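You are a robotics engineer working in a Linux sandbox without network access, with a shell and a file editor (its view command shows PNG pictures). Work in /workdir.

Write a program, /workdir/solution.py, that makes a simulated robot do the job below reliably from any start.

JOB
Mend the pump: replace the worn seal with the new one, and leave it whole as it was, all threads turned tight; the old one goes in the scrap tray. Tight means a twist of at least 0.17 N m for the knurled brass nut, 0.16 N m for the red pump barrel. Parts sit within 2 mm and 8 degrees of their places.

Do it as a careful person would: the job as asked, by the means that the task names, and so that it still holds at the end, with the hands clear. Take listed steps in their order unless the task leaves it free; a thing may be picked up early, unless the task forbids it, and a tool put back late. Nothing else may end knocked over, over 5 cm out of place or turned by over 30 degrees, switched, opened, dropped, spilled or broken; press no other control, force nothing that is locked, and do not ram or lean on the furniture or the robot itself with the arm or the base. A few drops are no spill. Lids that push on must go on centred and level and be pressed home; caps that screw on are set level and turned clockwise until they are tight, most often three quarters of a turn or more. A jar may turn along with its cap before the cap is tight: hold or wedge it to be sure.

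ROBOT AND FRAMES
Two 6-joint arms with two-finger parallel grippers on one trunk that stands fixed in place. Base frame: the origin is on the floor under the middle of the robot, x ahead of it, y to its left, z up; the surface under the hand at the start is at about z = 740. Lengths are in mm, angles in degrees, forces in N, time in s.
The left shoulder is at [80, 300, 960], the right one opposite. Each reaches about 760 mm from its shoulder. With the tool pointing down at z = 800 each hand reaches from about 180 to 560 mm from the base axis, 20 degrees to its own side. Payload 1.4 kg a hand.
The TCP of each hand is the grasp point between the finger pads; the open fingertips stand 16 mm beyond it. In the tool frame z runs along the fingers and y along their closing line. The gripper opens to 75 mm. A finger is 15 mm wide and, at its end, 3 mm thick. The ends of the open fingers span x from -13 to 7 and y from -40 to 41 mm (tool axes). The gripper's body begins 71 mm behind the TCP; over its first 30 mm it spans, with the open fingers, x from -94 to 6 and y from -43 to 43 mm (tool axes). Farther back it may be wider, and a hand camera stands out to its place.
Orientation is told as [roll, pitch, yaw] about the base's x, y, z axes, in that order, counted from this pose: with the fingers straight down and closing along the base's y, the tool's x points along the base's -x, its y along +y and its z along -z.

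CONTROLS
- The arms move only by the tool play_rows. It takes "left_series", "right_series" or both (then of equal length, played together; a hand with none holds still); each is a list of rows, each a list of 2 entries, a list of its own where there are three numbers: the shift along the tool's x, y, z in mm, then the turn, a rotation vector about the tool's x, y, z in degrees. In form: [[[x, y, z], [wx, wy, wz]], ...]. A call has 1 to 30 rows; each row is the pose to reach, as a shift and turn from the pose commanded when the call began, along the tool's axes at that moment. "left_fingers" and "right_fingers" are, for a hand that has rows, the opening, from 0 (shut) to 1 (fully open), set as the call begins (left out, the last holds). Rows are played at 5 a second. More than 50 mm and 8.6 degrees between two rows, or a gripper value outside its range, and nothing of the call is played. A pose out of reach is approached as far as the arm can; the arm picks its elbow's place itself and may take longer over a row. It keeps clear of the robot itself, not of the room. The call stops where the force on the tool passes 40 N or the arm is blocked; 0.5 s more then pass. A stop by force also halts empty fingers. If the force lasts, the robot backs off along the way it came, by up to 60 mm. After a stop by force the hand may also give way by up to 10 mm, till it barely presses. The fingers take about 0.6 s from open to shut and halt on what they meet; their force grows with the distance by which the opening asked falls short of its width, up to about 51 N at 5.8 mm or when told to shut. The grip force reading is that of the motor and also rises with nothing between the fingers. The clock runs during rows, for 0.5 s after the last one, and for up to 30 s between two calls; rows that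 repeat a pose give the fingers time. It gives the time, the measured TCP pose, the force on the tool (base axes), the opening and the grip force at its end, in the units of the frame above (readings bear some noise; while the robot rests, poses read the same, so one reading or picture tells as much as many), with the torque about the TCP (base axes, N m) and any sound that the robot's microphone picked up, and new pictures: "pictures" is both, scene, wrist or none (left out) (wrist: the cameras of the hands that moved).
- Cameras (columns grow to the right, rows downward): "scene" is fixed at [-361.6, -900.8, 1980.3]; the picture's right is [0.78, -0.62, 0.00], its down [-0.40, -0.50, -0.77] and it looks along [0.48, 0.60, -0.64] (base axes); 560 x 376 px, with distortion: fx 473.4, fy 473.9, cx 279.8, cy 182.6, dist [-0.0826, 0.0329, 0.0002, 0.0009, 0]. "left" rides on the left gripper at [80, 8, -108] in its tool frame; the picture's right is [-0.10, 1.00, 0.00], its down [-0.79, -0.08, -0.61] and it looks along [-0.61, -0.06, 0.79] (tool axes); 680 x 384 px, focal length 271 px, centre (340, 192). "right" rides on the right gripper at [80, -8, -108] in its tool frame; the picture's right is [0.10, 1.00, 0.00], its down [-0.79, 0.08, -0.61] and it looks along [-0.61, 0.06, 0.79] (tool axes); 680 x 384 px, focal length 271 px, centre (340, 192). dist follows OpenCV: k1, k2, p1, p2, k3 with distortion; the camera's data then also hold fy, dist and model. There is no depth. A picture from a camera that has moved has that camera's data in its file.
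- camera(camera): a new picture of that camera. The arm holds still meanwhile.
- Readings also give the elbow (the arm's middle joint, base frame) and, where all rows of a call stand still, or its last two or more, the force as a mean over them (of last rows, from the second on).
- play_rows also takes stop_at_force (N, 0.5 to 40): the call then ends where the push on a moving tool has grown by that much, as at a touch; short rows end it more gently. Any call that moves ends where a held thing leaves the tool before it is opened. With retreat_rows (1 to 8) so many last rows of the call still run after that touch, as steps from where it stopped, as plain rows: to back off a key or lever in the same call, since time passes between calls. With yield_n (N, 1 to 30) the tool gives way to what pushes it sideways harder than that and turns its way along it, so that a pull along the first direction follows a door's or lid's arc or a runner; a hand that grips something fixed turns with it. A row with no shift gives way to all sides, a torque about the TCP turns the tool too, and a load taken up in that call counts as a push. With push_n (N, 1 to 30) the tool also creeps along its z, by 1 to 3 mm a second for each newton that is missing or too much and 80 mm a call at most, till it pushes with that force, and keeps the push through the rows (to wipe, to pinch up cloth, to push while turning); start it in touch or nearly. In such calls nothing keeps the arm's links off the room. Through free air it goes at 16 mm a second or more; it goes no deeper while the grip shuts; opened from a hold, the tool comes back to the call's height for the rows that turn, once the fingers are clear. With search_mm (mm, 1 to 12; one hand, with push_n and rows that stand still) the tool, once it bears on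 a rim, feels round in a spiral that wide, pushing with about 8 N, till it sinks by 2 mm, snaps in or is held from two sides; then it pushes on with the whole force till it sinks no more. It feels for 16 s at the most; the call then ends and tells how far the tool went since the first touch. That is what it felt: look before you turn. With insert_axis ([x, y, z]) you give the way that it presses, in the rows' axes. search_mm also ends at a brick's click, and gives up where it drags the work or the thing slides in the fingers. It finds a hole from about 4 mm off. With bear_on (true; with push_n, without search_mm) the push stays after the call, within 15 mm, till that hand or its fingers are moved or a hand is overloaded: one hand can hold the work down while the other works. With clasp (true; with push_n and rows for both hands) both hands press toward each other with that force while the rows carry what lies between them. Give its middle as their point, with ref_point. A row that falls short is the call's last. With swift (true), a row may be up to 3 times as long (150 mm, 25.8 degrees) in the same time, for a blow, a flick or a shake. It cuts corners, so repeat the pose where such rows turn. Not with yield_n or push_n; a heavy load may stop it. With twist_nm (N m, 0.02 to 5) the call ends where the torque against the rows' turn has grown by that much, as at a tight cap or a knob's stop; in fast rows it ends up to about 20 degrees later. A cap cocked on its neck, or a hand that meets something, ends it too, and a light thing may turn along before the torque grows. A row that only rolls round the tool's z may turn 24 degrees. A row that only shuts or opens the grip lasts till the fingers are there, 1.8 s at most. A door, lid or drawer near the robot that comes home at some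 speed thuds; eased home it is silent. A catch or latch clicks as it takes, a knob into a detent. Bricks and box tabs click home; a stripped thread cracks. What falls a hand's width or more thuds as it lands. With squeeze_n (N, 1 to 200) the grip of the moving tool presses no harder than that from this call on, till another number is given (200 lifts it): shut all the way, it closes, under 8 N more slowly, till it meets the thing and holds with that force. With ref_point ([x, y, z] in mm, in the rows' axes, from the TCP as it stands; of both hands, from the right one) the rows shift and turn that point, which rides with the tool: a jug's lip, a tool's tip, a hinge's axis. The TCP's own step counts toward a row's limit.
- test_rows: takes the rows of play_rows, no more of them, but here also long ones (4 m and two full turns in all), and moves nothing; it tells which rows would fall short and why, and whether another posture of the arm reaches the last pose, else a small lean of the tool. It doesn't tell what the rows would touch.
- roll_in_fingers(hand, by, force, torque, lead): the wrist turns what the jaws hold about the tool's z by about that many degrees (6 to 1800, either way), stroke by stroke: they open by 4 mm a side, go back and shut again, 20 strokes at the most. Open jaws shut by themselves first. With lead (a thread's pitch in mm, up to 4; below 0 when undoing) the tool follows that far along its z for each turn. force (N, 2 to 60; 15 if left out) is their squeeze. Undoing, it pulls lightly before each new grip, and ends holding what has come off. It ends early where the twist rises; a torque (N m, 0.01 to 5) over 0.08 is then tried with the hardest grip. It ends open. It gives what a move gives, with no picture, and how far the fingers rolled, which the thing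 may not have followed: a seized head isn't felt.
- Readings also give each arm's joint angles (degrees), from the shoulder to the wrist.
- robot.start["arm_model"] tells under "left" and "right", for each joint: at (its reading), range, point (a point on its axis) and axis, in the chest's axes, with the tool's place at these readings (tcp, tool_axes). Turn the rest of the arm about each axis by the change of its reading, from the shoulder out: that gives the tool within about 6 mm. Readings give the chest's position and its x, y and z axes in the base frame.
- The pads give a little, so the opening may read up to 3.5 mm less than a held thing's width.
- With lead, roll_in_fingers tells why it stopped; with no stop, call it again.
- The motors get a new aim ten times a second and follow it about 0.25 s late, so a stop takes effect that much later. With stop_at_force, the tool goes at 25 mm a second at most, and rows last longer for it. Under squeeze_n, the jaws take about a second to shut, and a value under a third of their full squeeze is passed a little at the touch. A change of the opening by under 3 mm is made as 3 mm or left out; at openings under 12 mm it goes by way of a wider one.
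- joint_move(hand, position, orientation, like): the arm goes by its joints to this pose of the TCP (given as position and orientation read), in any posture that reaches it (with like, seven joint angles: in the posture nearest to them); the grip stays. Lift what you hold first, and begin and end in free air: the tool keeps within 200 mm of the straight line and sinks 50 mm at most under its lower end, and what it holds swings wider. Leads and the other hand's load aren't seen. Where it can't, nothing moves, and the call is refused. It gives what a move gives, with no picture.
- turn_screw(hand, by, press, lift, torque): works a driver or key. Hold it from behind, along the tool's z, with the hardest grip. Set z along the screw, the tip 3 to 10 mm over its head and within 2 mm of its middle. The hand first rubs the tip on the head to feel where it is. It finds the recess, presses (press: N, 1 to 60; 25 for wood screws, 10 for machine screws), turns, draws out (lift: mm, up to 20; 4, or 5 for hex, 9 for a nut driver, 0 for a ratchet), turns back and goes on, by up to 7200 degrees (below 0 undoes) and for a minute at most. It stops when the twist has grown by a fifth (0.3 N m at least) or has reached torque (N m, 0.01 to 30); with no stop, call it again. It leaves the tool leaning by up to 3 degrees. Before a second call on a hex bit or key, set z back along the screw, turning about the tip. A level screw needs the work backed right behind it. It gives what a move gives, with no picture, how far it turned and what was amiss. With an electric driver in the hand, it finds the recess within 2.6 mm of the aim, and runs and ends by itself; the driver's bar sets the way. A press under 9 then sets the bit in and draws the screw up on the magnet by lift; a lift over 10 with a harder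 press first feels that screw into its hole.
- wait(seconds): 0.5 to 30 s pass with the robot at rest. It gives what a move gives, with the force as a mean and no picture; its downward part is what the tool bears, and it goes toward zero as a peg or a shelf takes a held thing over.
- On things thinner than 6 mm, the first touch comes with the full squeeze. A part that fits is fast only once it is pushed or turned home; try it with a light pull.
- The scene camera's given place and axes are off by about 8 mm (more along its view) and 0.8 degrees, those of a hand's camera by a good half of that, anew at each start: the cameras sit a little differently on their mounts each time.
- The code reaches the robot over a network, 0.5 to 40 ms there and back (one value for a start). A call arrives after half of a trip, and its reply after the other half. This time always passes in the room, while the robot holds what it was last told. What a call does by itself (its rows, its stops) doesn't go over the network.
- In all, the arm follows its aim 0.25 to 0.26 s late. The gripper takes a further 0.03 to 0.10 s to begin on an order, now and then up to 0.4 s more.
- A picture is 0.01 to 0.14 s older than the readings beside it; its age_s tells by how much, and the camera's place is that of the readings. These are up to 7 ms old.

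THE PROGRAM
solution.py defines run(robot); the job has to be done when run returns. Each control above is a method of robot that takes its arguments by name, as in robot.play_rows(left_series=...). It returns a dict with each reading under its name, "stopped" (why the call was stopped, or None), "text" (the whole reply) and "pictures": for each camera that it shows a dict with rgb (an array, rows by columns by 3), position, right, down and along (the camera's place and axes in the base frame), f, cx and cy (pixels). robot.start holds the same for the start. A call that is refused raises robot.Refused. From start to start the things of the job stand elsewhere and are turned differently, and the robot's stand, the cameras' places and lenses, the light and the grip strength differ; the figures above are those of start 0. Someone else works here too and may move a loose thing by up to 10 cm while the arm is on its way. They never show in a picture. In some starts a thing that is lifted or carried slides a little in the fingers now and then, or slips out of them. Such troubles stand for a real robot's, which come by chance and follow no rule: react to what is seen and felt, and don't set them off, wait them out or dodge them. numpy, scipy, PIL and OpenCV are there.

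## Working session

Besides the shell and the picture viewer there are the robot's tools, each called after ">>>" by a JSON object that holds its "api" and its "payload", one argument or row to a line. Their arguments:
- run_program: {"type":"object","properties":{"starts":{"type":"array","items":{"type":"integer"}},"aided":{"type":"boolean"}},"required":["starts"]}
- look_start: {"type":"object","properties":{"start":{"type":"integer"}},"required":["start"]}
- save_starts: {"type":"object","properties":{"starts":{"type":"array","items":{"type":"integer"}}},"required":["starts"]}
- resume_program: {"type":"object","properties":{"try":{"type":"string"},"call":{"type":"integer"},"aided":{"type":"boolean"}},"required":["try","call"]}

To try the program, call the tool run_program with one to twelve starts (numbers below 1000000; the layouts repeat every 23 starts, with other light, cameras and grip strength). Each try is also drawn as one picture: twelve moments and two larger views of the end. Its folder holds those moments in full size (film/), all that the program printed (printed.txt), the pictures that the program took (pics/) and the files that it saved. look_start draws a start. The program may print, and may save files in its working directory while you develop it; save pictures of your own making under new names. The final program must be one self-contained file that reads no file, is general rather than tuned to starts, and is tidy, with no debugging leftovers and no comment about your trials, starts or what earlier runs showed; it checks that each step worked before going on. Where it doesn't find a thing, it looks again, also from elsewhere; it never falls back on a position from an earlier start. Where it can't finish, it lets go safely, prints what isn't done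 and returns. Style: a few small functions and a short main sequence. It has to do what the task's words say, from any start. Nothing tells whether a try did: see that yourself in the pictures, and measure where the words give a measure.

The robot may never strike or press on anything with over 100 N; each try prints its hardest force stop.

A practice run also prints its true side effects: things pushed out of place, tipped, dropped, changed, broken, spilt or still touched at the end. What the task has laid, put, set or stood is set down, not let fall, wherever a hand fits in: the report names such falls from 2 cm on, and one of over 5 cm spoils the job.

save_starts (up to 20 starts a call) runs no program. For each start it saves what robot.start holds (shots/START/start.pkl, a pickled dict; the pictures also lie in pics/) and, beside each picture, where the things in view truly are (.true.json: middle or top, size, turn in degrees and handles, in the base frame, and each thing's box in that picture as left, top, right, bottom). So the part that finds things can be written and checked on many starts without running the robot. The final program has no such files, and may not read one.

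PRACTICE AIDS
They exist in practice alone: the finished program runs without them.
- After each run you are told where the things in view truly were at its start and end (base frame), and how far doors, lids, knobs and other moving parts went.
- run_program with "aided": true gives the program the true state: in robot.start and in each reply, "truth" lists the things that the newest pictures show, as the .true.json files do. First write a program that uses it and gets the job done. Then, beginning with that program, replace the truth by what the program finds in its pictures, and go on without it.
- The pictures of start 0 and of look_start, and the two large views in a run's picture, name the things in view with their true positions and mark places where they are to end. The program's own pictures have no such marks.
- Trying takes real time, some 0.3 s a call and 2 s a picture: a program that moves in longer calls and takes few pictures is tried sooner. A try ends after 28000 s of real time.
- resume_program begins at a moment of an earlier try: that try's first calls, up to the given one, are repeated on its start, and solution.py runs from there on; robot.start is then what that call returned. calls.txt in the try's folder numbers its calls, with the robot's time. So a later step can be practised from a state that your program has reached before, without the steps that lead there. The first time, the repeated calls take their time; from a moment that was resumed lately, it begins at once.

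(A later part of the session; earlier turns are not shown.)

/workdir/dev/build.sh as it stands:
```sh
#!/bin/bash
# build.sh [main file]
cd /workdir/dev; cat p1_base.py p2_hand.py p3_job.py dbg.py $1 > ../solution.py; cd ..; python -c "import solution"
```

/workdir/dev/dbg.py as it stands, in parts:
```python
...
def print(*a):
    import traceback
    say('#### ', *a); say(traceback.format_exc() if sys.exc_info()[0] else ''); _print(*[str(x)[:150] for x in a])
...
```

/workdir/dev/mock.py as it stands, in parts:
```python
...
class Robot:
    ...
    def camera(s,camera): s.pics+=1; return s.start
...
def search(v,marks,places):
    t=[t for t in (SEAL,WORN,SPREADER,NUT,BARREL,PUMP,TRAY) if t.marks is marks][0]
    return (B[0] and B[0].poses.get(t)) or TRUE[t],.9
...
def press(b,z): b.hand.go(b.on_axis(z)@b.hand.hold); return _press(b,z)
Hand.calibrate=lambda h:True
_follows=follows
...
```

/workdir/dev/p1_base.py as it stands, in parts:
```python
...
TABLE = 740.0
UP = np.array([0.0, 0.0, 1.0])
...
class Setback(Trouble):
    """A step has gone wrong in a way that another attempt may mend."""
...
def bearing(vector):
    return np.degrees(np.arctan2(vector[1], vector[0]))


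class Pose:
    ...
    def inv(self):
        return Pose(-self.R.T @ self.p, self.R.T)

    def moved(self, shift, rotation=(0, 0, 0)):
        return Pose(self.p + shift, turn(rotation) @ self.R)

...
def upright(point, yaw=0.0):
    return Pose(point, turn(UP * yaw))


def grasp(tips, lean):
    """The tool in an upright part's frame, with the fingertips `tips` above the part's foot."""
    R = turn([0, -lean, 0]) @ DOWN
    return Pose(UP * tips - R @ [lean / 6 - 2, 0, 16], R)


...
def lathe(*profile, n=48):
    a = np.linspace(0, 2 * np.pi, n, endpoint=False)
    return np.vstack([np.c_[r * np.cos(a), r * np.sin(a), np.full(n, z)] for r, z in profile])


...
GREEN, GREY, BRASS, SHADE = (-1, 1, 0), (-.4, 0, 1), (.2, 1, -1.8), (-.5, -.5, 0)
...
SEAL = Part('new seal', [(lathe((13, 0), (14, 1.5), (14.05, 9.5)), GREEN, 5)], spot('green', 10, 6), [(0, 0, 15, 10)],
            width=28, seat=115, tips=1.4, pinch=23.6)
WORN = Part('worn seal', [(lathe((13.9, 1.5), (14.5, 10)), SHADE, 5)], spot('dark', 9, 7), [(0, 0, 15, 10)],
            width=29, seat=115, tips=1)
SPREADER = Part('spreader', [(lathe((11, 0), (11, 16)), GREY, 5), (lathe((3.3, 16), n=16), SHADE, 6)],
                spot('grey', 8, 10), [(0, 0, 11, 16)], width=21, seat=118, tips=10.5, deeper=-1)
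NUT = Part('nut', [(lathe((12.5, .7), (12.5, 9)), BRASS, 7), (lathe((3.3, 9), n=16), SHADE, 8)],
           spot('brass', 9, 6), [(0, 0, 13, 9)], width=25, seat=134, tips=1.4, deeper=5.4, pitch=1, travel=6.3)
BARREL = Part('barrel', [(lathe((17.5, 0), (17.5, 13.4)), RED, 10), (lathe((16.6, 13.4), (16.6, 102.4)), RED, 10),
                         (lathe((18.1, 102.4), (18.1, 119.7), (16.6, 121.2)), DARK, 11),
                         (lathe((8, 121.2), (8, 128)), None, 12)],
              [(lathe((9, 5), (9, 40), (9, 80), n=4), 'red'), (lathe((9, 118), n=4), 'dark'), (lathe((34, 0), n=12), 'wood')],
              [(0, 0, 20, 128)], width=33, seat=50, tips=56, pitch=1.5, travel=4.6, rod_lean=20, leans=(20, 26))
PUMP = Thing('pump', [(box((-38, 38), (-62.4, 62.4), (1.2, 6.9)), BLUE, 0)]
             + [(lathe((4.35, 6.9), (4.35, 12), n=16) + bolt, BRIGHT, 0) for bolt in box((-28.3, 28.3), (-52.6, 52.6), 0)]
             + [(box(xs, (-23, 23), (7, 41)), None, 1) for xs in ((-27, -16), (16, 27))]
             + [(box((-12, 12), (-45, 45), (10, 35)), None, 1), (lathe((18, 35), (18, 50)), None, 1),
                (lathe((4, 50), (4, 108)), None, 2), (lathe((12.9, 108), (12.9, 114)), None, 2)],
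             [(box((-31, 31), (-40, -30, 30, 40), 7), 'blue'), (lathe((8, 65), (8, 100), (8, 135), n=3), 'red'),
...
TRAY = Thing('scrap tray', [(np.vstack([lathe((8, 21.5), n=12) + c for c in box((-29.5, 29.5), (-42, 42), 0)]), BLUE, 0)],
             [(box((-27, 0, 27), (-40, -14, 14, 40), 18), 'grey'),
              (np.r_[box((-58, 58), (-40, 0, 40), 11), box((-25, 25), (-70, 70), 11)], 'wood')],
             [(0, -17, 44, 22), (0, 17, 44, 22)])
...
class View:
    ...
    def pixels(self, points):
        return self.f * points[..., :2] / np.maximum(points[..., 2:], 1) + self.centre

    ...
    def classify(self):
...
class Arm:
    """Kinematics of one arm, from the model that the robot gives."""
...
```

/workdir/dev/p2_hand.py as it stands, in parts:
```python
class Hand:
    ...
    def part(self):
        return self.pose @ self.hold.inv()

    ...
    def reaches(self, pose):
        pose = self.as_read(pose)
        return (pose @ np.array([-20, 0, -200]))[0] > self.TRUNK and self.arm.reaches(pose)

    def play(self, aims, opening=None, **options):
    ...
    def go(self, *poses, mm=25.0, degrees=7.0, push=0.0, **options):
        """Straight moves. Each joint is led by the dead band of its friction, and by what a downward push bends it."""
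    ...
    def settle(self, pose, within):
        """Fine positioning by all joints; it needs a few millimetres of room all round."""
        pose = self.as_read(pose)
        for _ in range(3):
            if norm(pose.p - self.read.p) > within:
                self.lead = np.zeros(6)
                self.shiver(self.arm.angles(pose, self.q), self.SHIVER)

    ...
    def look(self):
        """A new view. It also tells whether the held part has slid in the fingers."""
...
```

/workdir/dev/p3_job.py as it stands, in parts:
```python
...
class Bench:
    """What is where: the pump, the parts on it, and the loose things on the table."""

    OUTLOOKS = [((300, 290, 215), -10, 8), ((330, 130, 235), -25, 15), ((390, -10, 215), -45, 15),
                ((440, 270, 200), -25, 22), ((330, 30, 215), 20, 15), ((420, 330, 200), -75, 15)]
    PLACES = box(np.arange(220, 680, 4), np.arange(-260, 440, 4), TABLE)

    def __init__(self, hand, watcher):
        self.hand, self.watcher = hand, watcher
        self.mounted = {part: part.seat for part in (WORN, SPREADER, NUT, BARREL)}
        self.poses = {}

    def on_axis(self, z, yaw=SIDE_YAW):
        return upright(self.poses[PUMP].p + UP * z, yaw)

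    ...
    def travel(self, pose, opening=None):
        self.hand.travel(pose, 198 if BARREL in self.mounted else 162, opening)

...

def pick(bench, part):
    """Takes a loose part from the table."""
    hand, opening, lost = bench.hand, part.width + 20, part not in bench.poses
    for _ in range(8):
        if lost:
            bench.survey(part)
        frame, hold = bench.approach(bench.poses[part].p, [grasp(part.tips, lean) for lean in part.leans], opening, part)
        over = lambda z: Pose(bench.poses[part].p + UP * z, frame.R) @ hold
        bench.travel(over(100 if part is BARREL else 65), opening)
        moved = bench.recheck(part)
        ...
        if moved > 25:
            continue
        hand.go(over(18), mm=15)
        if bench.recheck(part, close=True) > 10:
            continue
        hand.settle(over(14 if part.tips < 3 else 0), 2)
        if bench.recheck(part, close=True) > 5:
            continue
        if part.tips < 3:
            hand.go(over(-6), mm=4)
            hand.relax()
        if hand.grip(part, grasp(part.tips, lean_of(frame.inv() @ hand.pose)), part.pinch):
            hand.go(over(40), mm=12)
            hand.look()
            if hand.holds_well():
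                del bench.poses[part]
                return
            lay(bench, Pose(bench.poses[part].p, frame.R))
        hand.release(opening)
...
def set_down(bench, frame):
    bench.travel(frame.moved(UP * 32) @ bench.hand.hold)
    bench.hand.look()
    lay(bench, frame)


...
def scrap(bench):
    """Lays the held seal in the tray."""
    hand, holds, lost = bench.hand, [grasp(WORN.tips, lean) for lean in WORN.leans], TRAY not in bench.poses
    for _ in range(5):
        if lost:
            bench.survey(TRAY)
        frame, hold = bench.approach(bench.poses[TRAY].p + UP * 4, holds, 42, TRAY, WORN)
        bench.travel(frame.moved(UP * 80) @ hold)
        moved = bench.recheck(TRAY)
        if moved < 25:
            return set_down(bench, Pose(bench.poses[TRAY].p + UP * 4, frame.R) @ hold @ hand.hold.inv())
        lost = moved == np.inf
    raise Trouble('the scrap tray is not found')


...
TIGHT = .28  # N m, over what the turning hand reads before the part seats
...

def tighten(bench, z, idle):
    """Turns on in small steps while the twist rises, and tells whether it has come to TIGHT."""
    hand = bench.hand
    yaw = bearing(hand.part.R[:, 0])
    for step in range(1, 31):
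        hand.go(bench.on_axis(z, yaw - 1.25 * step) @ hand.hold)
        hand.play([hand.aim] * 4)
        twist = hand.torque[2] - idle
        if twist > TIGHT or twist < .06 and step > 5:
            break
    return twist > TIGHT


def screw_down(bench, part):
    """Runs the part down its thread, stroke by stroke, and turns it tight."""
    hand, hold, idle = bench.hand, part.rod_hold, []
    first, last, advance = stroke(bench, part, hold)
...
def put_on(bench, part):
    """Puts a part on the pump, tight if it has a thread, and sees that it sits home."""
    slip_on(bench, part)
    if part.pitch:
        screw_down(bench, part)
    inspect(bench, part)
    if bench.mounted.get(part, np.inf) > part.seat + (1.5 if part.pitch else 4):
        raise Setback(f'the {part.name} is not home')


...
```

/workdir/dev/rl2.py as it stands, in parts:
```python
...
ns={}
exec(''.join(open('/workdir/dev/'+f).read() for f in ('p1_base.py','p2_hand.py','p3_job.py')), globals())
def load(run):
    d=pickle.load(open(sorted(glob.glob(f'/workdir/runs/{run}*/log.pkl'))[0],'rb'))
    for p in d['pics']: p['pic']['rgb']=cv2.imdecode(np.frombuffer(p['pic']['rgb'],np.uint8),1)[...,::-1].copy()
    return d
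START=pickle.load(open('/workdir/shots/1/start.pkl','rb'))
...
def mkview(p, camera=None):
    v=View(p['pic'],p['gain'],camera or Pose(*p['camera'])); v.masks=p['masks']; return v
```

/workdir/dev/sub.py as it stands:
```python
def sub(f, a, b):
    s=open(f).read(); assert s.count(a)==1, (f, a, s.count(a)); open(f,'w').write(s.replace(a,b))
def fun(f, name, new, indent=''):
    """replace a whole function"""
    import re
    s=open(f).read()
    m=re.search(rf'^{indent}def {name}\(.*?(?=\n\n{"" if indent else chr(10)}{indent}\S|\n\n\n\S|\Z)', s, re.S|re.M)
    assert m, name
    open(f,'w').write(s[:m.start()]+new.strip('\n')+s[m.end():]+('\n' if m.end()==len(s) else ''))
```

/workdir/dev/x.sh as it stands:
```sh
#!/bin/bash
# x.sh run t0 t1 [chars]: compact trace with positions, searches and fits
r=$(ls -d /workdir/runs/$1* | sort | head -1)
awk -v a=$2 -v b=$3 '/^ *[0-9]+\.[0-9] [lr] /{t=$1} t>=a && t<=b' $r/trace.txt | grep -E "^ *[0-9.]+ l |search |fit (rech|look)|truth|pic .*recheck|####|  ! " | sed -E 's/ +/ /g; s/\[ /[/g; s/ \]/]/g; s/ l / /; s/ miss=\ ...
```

```bash
cd /workdir/dev; python t_bar.py 055 "new seal" | cut -c1-220; python t_bar.py 056 "new seal" | cut -c1-220; grep -n -B3 "! stopped" ../runs/055_start27/trace.txt | grep -v "fit\|error" | cut -c1-200 | sed -E 's/ +/ /g' | head -30; grep -n -A16 "####" ../runs/056_start34/trace.txt | grep -v "^[0-9]*-    " | head -14 | cut -c1-150
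```

```text
27 578.9 (2.7,-1.6,148t1) sink (1.1,-0.5,148t1) sink (-0.1,0.1,141t2) c27.2 OUT
27 666.7 (0.5,-0.1,147t1) sink (-0.3,0.1,140t3) c26.6 sink (-0.2,0.0,140t4) c27.5 OUT
27 737.6 (0.6,-0.2,145t1) sink (0.9,-0.2,142t1) sink (0.1,-0.1,141t1) c27.5 OUT
27 803.6 (0.8,-0.4,146t1) sink (0.7,-0.2,142t1) c22.0 sink (0.8,-0.1,142t2) c22.0 sink (1.0,-0.1,141t2) c19.1 sink (1.5,-0.0,140t5) OUT
27 878.9 (1.1,-0.6,146t1) sink (0.2,-0.5,141t2) c20.9 sink (0.5,-0.1,141t3) c20.9 sink (0.4,0.1,141t3) c27.7 OUT
27 961.9 (1.2,-0.3,147t1) sink (-0.5,-0.0,141t2) c27.5 OUT
27 1022.2 (0.6,-0.2,147t1) sink (-0.1,-2.2,140t16) OUT
27 1077.7 (0.5,-0.3,147t1) sink (-0.4,0.1,141t1) c27.4 OUT
27 1139.8 (0.9,-0.8,148t1) sink (-0.3,0.1,142t2) c27.4 OUT
34 492.0 (0.5,0.1,145t1) sink (0.5,-0.2,141t2) c27.7 OUT
34 550.2 (0.9,-0.8,148t1) sink (-0.1,-0.1,141t2) c27.3 OUT
34 608.1 (0.9,-0.7,147t0) sink (-0.1,-0.1,141t1) c18.3 sink (-0.2,-0.2,141t1) c28.1 OUT c12.9
34 718.6 (0.6,0.1,144t1) sink (1.0,-0.3,142t1) sink (-0.3,-0.2,141t2) c27.3 OUT SB
34 789.8 (0.3,-0.3,144t1) sink (-0.3,-0.0,141t2) c19.5 sink (-0.2,0.3,142t1) c27.7 OUT SB
34 861.1 (0.9,-0.8,145t1) sink (1.0,-0.8,141t7) c22.6 sink (0.9,-0.6,141t6) c27.7 OUT SB
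34 933.1 (0.5,-0.4,145t1) sink (-0.2,-0.1,141t2) c28.1 OUT SB
34 1002.5 (0.5,-0.5,144t1) sink (0.0,-0.1,141t2) c28.1 OUT SB
34 1069.8 (0.3,-0.3,144t2) sink (-0.3,-0.0,141t2) c28.1 OUT SB
34 1143.2 (-0.0,-0.2,144t1) sink (0.2,-0.2,141t2) c18.3 sink (0.6,-0.5,142t4) sink (0.7,-0.4,141t4) c27.7 OUT SB
122- SIGHT [ 1.15 -0.51 147.63] tilt [0.99 0.28] hold [ 2.44 -0.06 19.31] truth ([478.0, 104.0, 892.0], -15.0, 1)
123- 621.9 l sink<land p=[472.5 105. 900.1] o=[ 1.3 -18.3 -5.5] miss=[0. 0. 0.] F=[0.7, -0.1, 0.5] Tz=0.01 w=23.8 g=2.6 part=[476.3 105. 141. ]
124: ! stopped in row 6 (left hand): the held thing left the tool; the commanded pose is now the measured one
409:####  there is no free way for the hand
410-Traceback (most recent call last):
411-  File "solution.py", line 1323, in main
414-  File "solution.py", line 795, in park
417-  File "solution.py", line 713, in approach
419-<run_path>.Setback: there is no free way for the hand
420-
421-==== SNAP recover new seal 747.6
422- 748.6 r go<unwatch<recover       p=[ 307.6 -360.3  957. ] o=[ 0.   0.  -0.1] miss=[ 0.4  0.3 -1. ] F=[3.6, -1.3, 1.1] Tz=-0.02 w=0.0 g=37.8
423- 749.3 l go<travel<travel         p=[474.6 107.1 920.8] o=[  1.  -17.8  -5.4] miss=[-0.9  0.4  1.7] F=[-0.9, 0.6, -2.5] Tz=-0.01 w=26.9 g=51.3 par
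424- 752.7 l go<travel<travel         p=[299.1 291.3 971.8] o=[ 0.3 -8.7 -9.8] miss=[-2.  -0.8 -1.1] F=[3.3, -0.7, 1.7] Tz=0.04 w=26.9 g=50.9 part=[30
--
534:####  there is no free way for the hand
535-Traceback (most recent call last):
```

```bash
cd /workdir/dev; ./x.sh 054_start39 476 490 1700; cat t_flip.py
```

```text
 478.4 go p=[455.6 -81.2 840.1] F-1.5 w=27.4 g=56.8 part=[459.1 -84.6 83.8]| fit look 0.9 d [0.4 -0.2 -0.0]| pic 58 recheck hold [0.7 0. 16.9] [0. -15. 0.] part [459.0 -84.6 83.7] truth ([458, -78, 826.0], -129, 4)| search scrap tray 1.0 [473.3 -89.3] -70 truth ([459, -76, 751.0], 111, 0)| fit 0.8 d [-8.3 1.1 -2.6]| 480.1 go p=[438.5 -64.3 917.] F-2.5 w=27.3 g=57.1 part=[442. -67.8 160.7]| 482.8 go p=[461.3 -89.3 797.2] F0.9 w=27.3 g=56.7 part=[464.8 -92.8 40.9]| fit look 0.9 d [0.1 -0.2 0.4]| pic 59 set_down hold [0.7 0. 16.9] [0. -15. 0.] part [464.8 -92.8 40.9] truth ([463, -86, 783.0], -127, 7)| 485.4 go p=[461.5 -89.7 766.7] F4.7 w=27.3 g=56.4 part=[465.1 -93.3 10.4]| 486.7 relax p=[463.3 -90.9 767.5] F1.9 w=27.3 g=57.3 part=[466.9 -94.5 11.3]| 488.0 release p=[463.5 -91.1 768.] F-0.3 w=41.2| 489.6 go p=[462. -84.5 817.1] F1.4 w=41.3| pic 60| fit 0.7 d [7.1 -8.4 -0.7]|

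from rl2 import *
for run in sys.argv[1:]:
    d=load(run); out=[]
    for k,p in enumerate(d['pics']):
        t=p['truth'].get('new seal')
        if p['tag'].startswith('recheck') and p['fits'] and t and p['fits'][-1]['bodies'][0][1]==GREEN:
            f=p['fits'][-1]; v=mkview(p,Pose()); rel=Pose(*f['rel'])
            def lum(pts):
                uv=np.float32(v.pixels(rel@pts))[None]; return cv2.remap(v.rgb[...,1],uv,None,cv2.INTER_LINEAR)[0]
            a,b=lum(lathe((13.2,10),n=24)),lum(lathe((6,10),(9,10),n=12))
            out.append(f"t{t[2]}/{rel.p[2]:.0f}:{np.median(b)/np.median(a):.2f}")
    print(run,' '.join(out[:14]))
```

```bash
cd /workdir/dev; cat > ed.py <<'EOF'
from sub import *
fun('p1_base.py', 'shows', '''
    def sample(self, image, points):
        uv = np.clip(np.round(self.pixels(self.camera.inv() @ points)), 0, np.array(image.shape[::-1]) - 1).astype(int)
        return image[uv[..., 1], uv[..., 0]]

    def shows(self, colour, points):
        self.colours = self.colours or self.classify()
        return self.sample(self.colours[colour], points)
''', '    ')
sub('p3_job.py', """def pick(bench, part):
""", """def lip_is_up(view, pose):
    \"\"\"Whether the new seal lies the right way up: its hollow is darker than its lip.\"\"\"
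    light = lambda *profile: np.median(view.sample(view.rgb[..., 1], pose @ lathe(*profile)))
    return light((6, 10), (9, 10)) < .85 * light((13.2, 10))


def pick(bench, part):
""")
sub('p3_job.py', """        if part.tips < 3:
            hand.go(over(-6), mm=4)
""", """        if part is SEAL and not lip_is_up(hand.look(), bench.poses[part]):
            raise Setback('the new seal lies upside down')
        if part.tips < 3:
            hand.go(over(-6), mm=4)
""")
sub('p3_job.py', "bench.travel(frame.moved(UP * 80) @ hold)", "bench.travel(frame.moved(UP * 55) @ hold)")
sub('p3_job.py', """    bench.travel(frame.moved(UP * 32) @ bench.hand.hold)
""", """    above = frame.moved(UP * 32) @ bench.hand.hold
    bench.travel(above)
    bench.hand.settle(above, 5)
""")
sub('p3_job.py', "((330, 30, 215), 20, 15), ((420, 330, 200), -75, 15)]", "((330, 30, 215), 20, 15), ((420, 330, 200), -75, 15),\n                ((360, 400, 215), 30, 15)]")
sub('p3_job.py', "np.arange(-260, 440, 4)", "np.arange(-260, 600, 4)")
EOF
PYTHONPATH=. python ed.py; cat > t_flip.py <<'EOF'
from rl2 import *
R={}
for f in sorted(sum([glob.glob(f'/workdir/runs/{r}*/log.pkl') for r in sys.argv[1:]],[])):
    d=pickle.load(open(f,'rb'))
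    for k,p in enumerate(d['pics']):
        t=p['truth'].get('new seal')
        if p['tag'].startswith('recheck<pick') and p['fits'] and t and p['fits'][-1]['bodies'][0][1]==GREEN:
            ft=max(p['fits'],key=lambda f:f['share']); rel=Pose(*ft['rel'])
            if norm(rel.p)>175 or ft['share']<.35: continue
            p['pic']['rgb']=cv2.imdecode(np.frombuffer(p['pic']['rgb'],np.uint8),1)[...,::-1]
            v=mkview(p,Pose()); light=lambda *pr:np.median(v.sample(v.rgb[...,1],rel@lathe(*pr)))
            R.setdefault(t[2],[]).append((round(float(light((6,10),(9,10))/light((13.2,10))),2),f.split('/')[-2][:3]+f.split('/')[-2][9:],k))
for t,v in R.items(): v.sort(); print(t,len(v),v[:3],v[-5:])
EOF
python t_flip.py 036 045 051 054 055 056
```

```text
0 151 [(0.27, '05128', 72), (0.28, '05125', 63), (0.28, '05438', 63)] [(0.57, '05142', 86), (0.58, '0363', 56), (0.58, '0363', 57), (0.58, '05145', 63), (0.59, '05429', 70)]
38 1 [(1.03, '04512', 189)] [(1.03, '04512', 189)]
32 1 [(0.76, '04514', 106)] [(0.76, '04514', 106)]
31 5 [(0.51, '04514', 112), (0.56, '04514', 109), (0.59, '04514', 110)] [(0.51, '04514', 112), (0.56, '04514', 109), (0.59, '04514', 110), (0.61, '04514', 107), (0.64, '04514', 113)]
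9 4 [(0.44, '04514', 115), (0.47, '04514', 118), (0.47, '04514', 119)] [(0.44, '04514', 115), (0.47, '04514', 118), (0.47, '04514', 119), (0.53, '04514', 116)]
```

```bash
cd /workdir/dev; sed -i "s/^Hand.calibrate=lambda h:True/Hand.calibrate=lambda h:True\nlip_is_up=lambda v,p:True/" mock.py; python mock.py 0 8 15 16; cat > /tmp/t.py <<'EOF'
import sys; sys.path.insert(0,'/workdir/dev')
from rl2 import *
P=Bench.PLACES[Bench.PLACES[:,1]>=440]
a=Arm(START,'left'); print('reach',[a.reaches(upright((x,y,TABLE),yaw)@grasp(z,lean)) for (x,y,z),yaw,lean in Bench.OUTLOOKS])
for f in sorted(glob.glob('/workdir/runs/054*/log.pkl')):
    d=pickle.load(open(f,'rb')); m={}
    for k,p in enumerate(d['pics']):
        if p['tag'].startswith('outlooks') and p['camera'][0][1]>250 and k<12:
            p['pic']['rgb']=cv2.imdecode(np.frombuffer(p['pic']['rgb'],np.uint8),1)[...,::-1]; v=mkview(p)
            for t in (SEAL,WORN,SPREADER,NUT,BARREL,PUMP,TRAY):
                m[t.name[:6]]=max(m.get(t.name[:6],0),round(float(v.search(t.marks,P)[1]),2))
    print(f.split('/')[-2],{k:v for k,v in m.items() if v>0})
EOF
python /tmp/t.py
```

```text
0 {'The pump is mended.'} t 879 calls 414 pics 180 unreached set() {} 5
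8 {'The pump is mended.'} t 875 calls 414 pics 180 unreached set() {'worn seal:lay': 6} 4
15 {'The pump is mended.'} t 882 calls 417 pics 180 unreached set() {'worn seal:settle': 6, 'worn seal:lay': 12} 4
16 {'The pump is mended.'} t 879 calls 416 pics 180 unreached set() {'new seal:settle': 6} 6
reach [np.True_, np.True_, np.True_, np.True_, np.True_, np.True_, np.True_]
054_start23 {'spread': 0.45, 'scrap ': 0.42}
054_start24 {'spread': 0.45, 'scrap ': 0.5}
054_start26 {'spread': 0.45, 'scrap ': 0.5}
054_start27 {'worn s': 0.17, 'spread': 0.5, 'scrap ': 0.42}
054_start29 {'spread': 0.45, 'scrap ': 0.46}
054_start31 {'spread': 0.5, 'scrap ': 0.5}
054_start32 {'spread': 0.45, 'scrap ': 0.42}
054_start34 {'spread': 0.45, 'scrap ': 0.5}
054_start37 {'spread': 0.45, 'scrap ': 0.5}
054_start38 {'spread': 0.45, 'scrap ': 0.5}
054_start39 {'spread': 0.45, 'scrap ': 0.5}
054_start42 {'spread': 0.5, 'scrap ': 0.42}
```

```bash
cd /workdir/dev; sed -i 's/np.arange(-260, 600, 4)/np.arange(-260, 530, 4)/' p3_job.py; python /tmp/t.py | tr '\n' ' '
```

```text
reach [np.True_, np.True_, np.True_, np.True_, np.True_, np.True_, np.True_] 054_start23 {} 054_start24 {'spread': 0.45, 'scrap ': 0.5} 054_start26 {'spread': 0.45, 'scrap ': 0.38} 054_start27 {'worn s': 0.17, 'spread': 0.5, 'scrap ': 0.42} 054_start29 {'spread': 0.45, 'scrap ': 0.46} 054_start31 {'spread': 0.5, 'scrap ': 0.42} 054_start32 {'spread': 0.45, 'scrap ': 0.42} 054_start34 {'spread': 0.45, 'scrap ': 0.5} 054_start37 {'spread': 0.45, 'scrap ': 0.42} 054_start38 {'spread': 0.45, 'scrap ': 0.5} 054_start39 {'spread': 0.45, 'scrap ': 0.5} 054_start42 {'spread': 0.5, 'scrap ': 0.42} 
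```

```bash
cd /workdir/dev; cat > ed.py <<'EOF'
from sub import *
sub('p3_job.py', "((420, 330, 200), -75, 15),\n                ((360, 400, 215), 30, 15)]", "((420, 330, 200), -75, 15)]")
sub('p3_job.py', "np.arange(-260, 530, 4)", "np.arange(-260, 440, 4)")
EOF
PYTHONPATH=. python ed.py; ./build.sh; mkdir -p old/v057; cp p?_*.py old/v057; grep -h "tighten" ../runs/054*/trace.txt | grep -v "go<" | awk '{for(i=1;i<=NF;i++) if($i ~ /^Tz=/) printf "%s%s", ($1-t>5||$1<t?"\n":" "), substr($i,4); t=$1}' | tr '\n' '|'
```

```text
|0.21 0.34 0.38 0.43|0.2 0.46|0.15 0.28 0.32 0.36 0.4|0.12 0.25 0.37 0.38 0.36 0.35 0.48|0.15 0.24 0.32 0.37 0.35 0.36 0.44|0.14 0.25 0.34 0.39 0.33 0.37 0.38 0.54|0.17 0.29 0.43|0.18 0.28 0.34 0.37|0.2 0.36 0.33 0.32 0.37 0.42|0.2 0.35 0.54|0.17 0.37 0.46|0.13 0.28 0.33 0.32 0.43|0.12 0.23 0.3 0.31 0.38|0.2 0.31 0.32 0.35 0.34 0.39|0.12 0.29 0.39 0.41|0.12 0.31 0.29 0.38|0.05 0.21 0.33 0.32 0.39|0.12 0.32 0.35 0.36 0.35 0.35 0.64|0.14 0.39|0.15 0.32 0.36 0.4|0.12 0.2 0.15 0.2 0.18 0.16 0.12|0.13 0.22 0.29 0.3 0.25 0.34 0.3 0.39|0.11 0.28 0.33 0.38
```

```bash
cd /workdir/dev; cat > ed.py <<'EOF'
from sub import *
fun('p3_job.py', 'tighten', '''
def tighten(bench, z, idle):
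    """Turns on in small steps while the twist rises, and tells whether it has come to TIGHT."""
    hand = bench.hand
    yaw = bearing(hand.part.R[:, 0])
    for step in range(1, 31):
        hand.go(bench.on_axis(z, yaw - 1.25 * step) @ hand.hold)
        hand.play([hand.aim] * 4)
        twist = hand.torque[2] - idle
        if twist > TIGHT:
            print(f'The {hand.held.name} is tight, at {twist:.2f} N m.')
            return True
        if twist < .06 and step > 5:
            break
    return False
''')
sub('p3_job.py', """    if bench.mounted.get(part, np.inf) > part.seat + (1.5 if part.pitch else 4):
        raise Setback(f'the {part.name} is not home')
""", """    proud = bench.mounted.get(part, np.inf) - part.seat
    if proud > (1.5 if part.pitch else 4):
        raise Setback(f'the {part.name} is not home')
    print(f'The {part.name} is on, {abs(proud):.1f} mm from its place.')
""")
EOF
PYTHONPATH=. python ed.py; python mock.py 3; cat > final.sh <<'EOF'
#!/bin/bash
cd /workdir/dev; cat p1_base.py p2_hand.py p3_job.py > ../solution.py; cd ..; python -c "import solution"; wc -l solution.py
EOF
chmod +x final.sh; ./final.sh; cp p?_*.py old/v057; tail -5 ../runs/054_start39/calls.txt | cut -c1-200; python -m pyflakes ../solution.py 2>&1 | head
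```

```text
3 {'The new seal is on, 0.0 mm from its place.', 'The spreader is on, 0.0 mm from its place.', 'The pump is mended.', 'The nut is on, 0.0 mm from its place.', 'The barrel is tight, at 0.40 N m.', 'The barrel is on, 0.0 mm from its place.', 'The nut is tight, at 0.40 N m.'} t 874 calls 414 pics 180 unreached set() {} 3
1210 solution.py
689 1174.8 s play_rows
690 1175.5 s play_rows
691 1176.3 s play_rows
692 1179.8 s play_rows
693 1179.8 s camera
python3.13: No module named pyflakes
```

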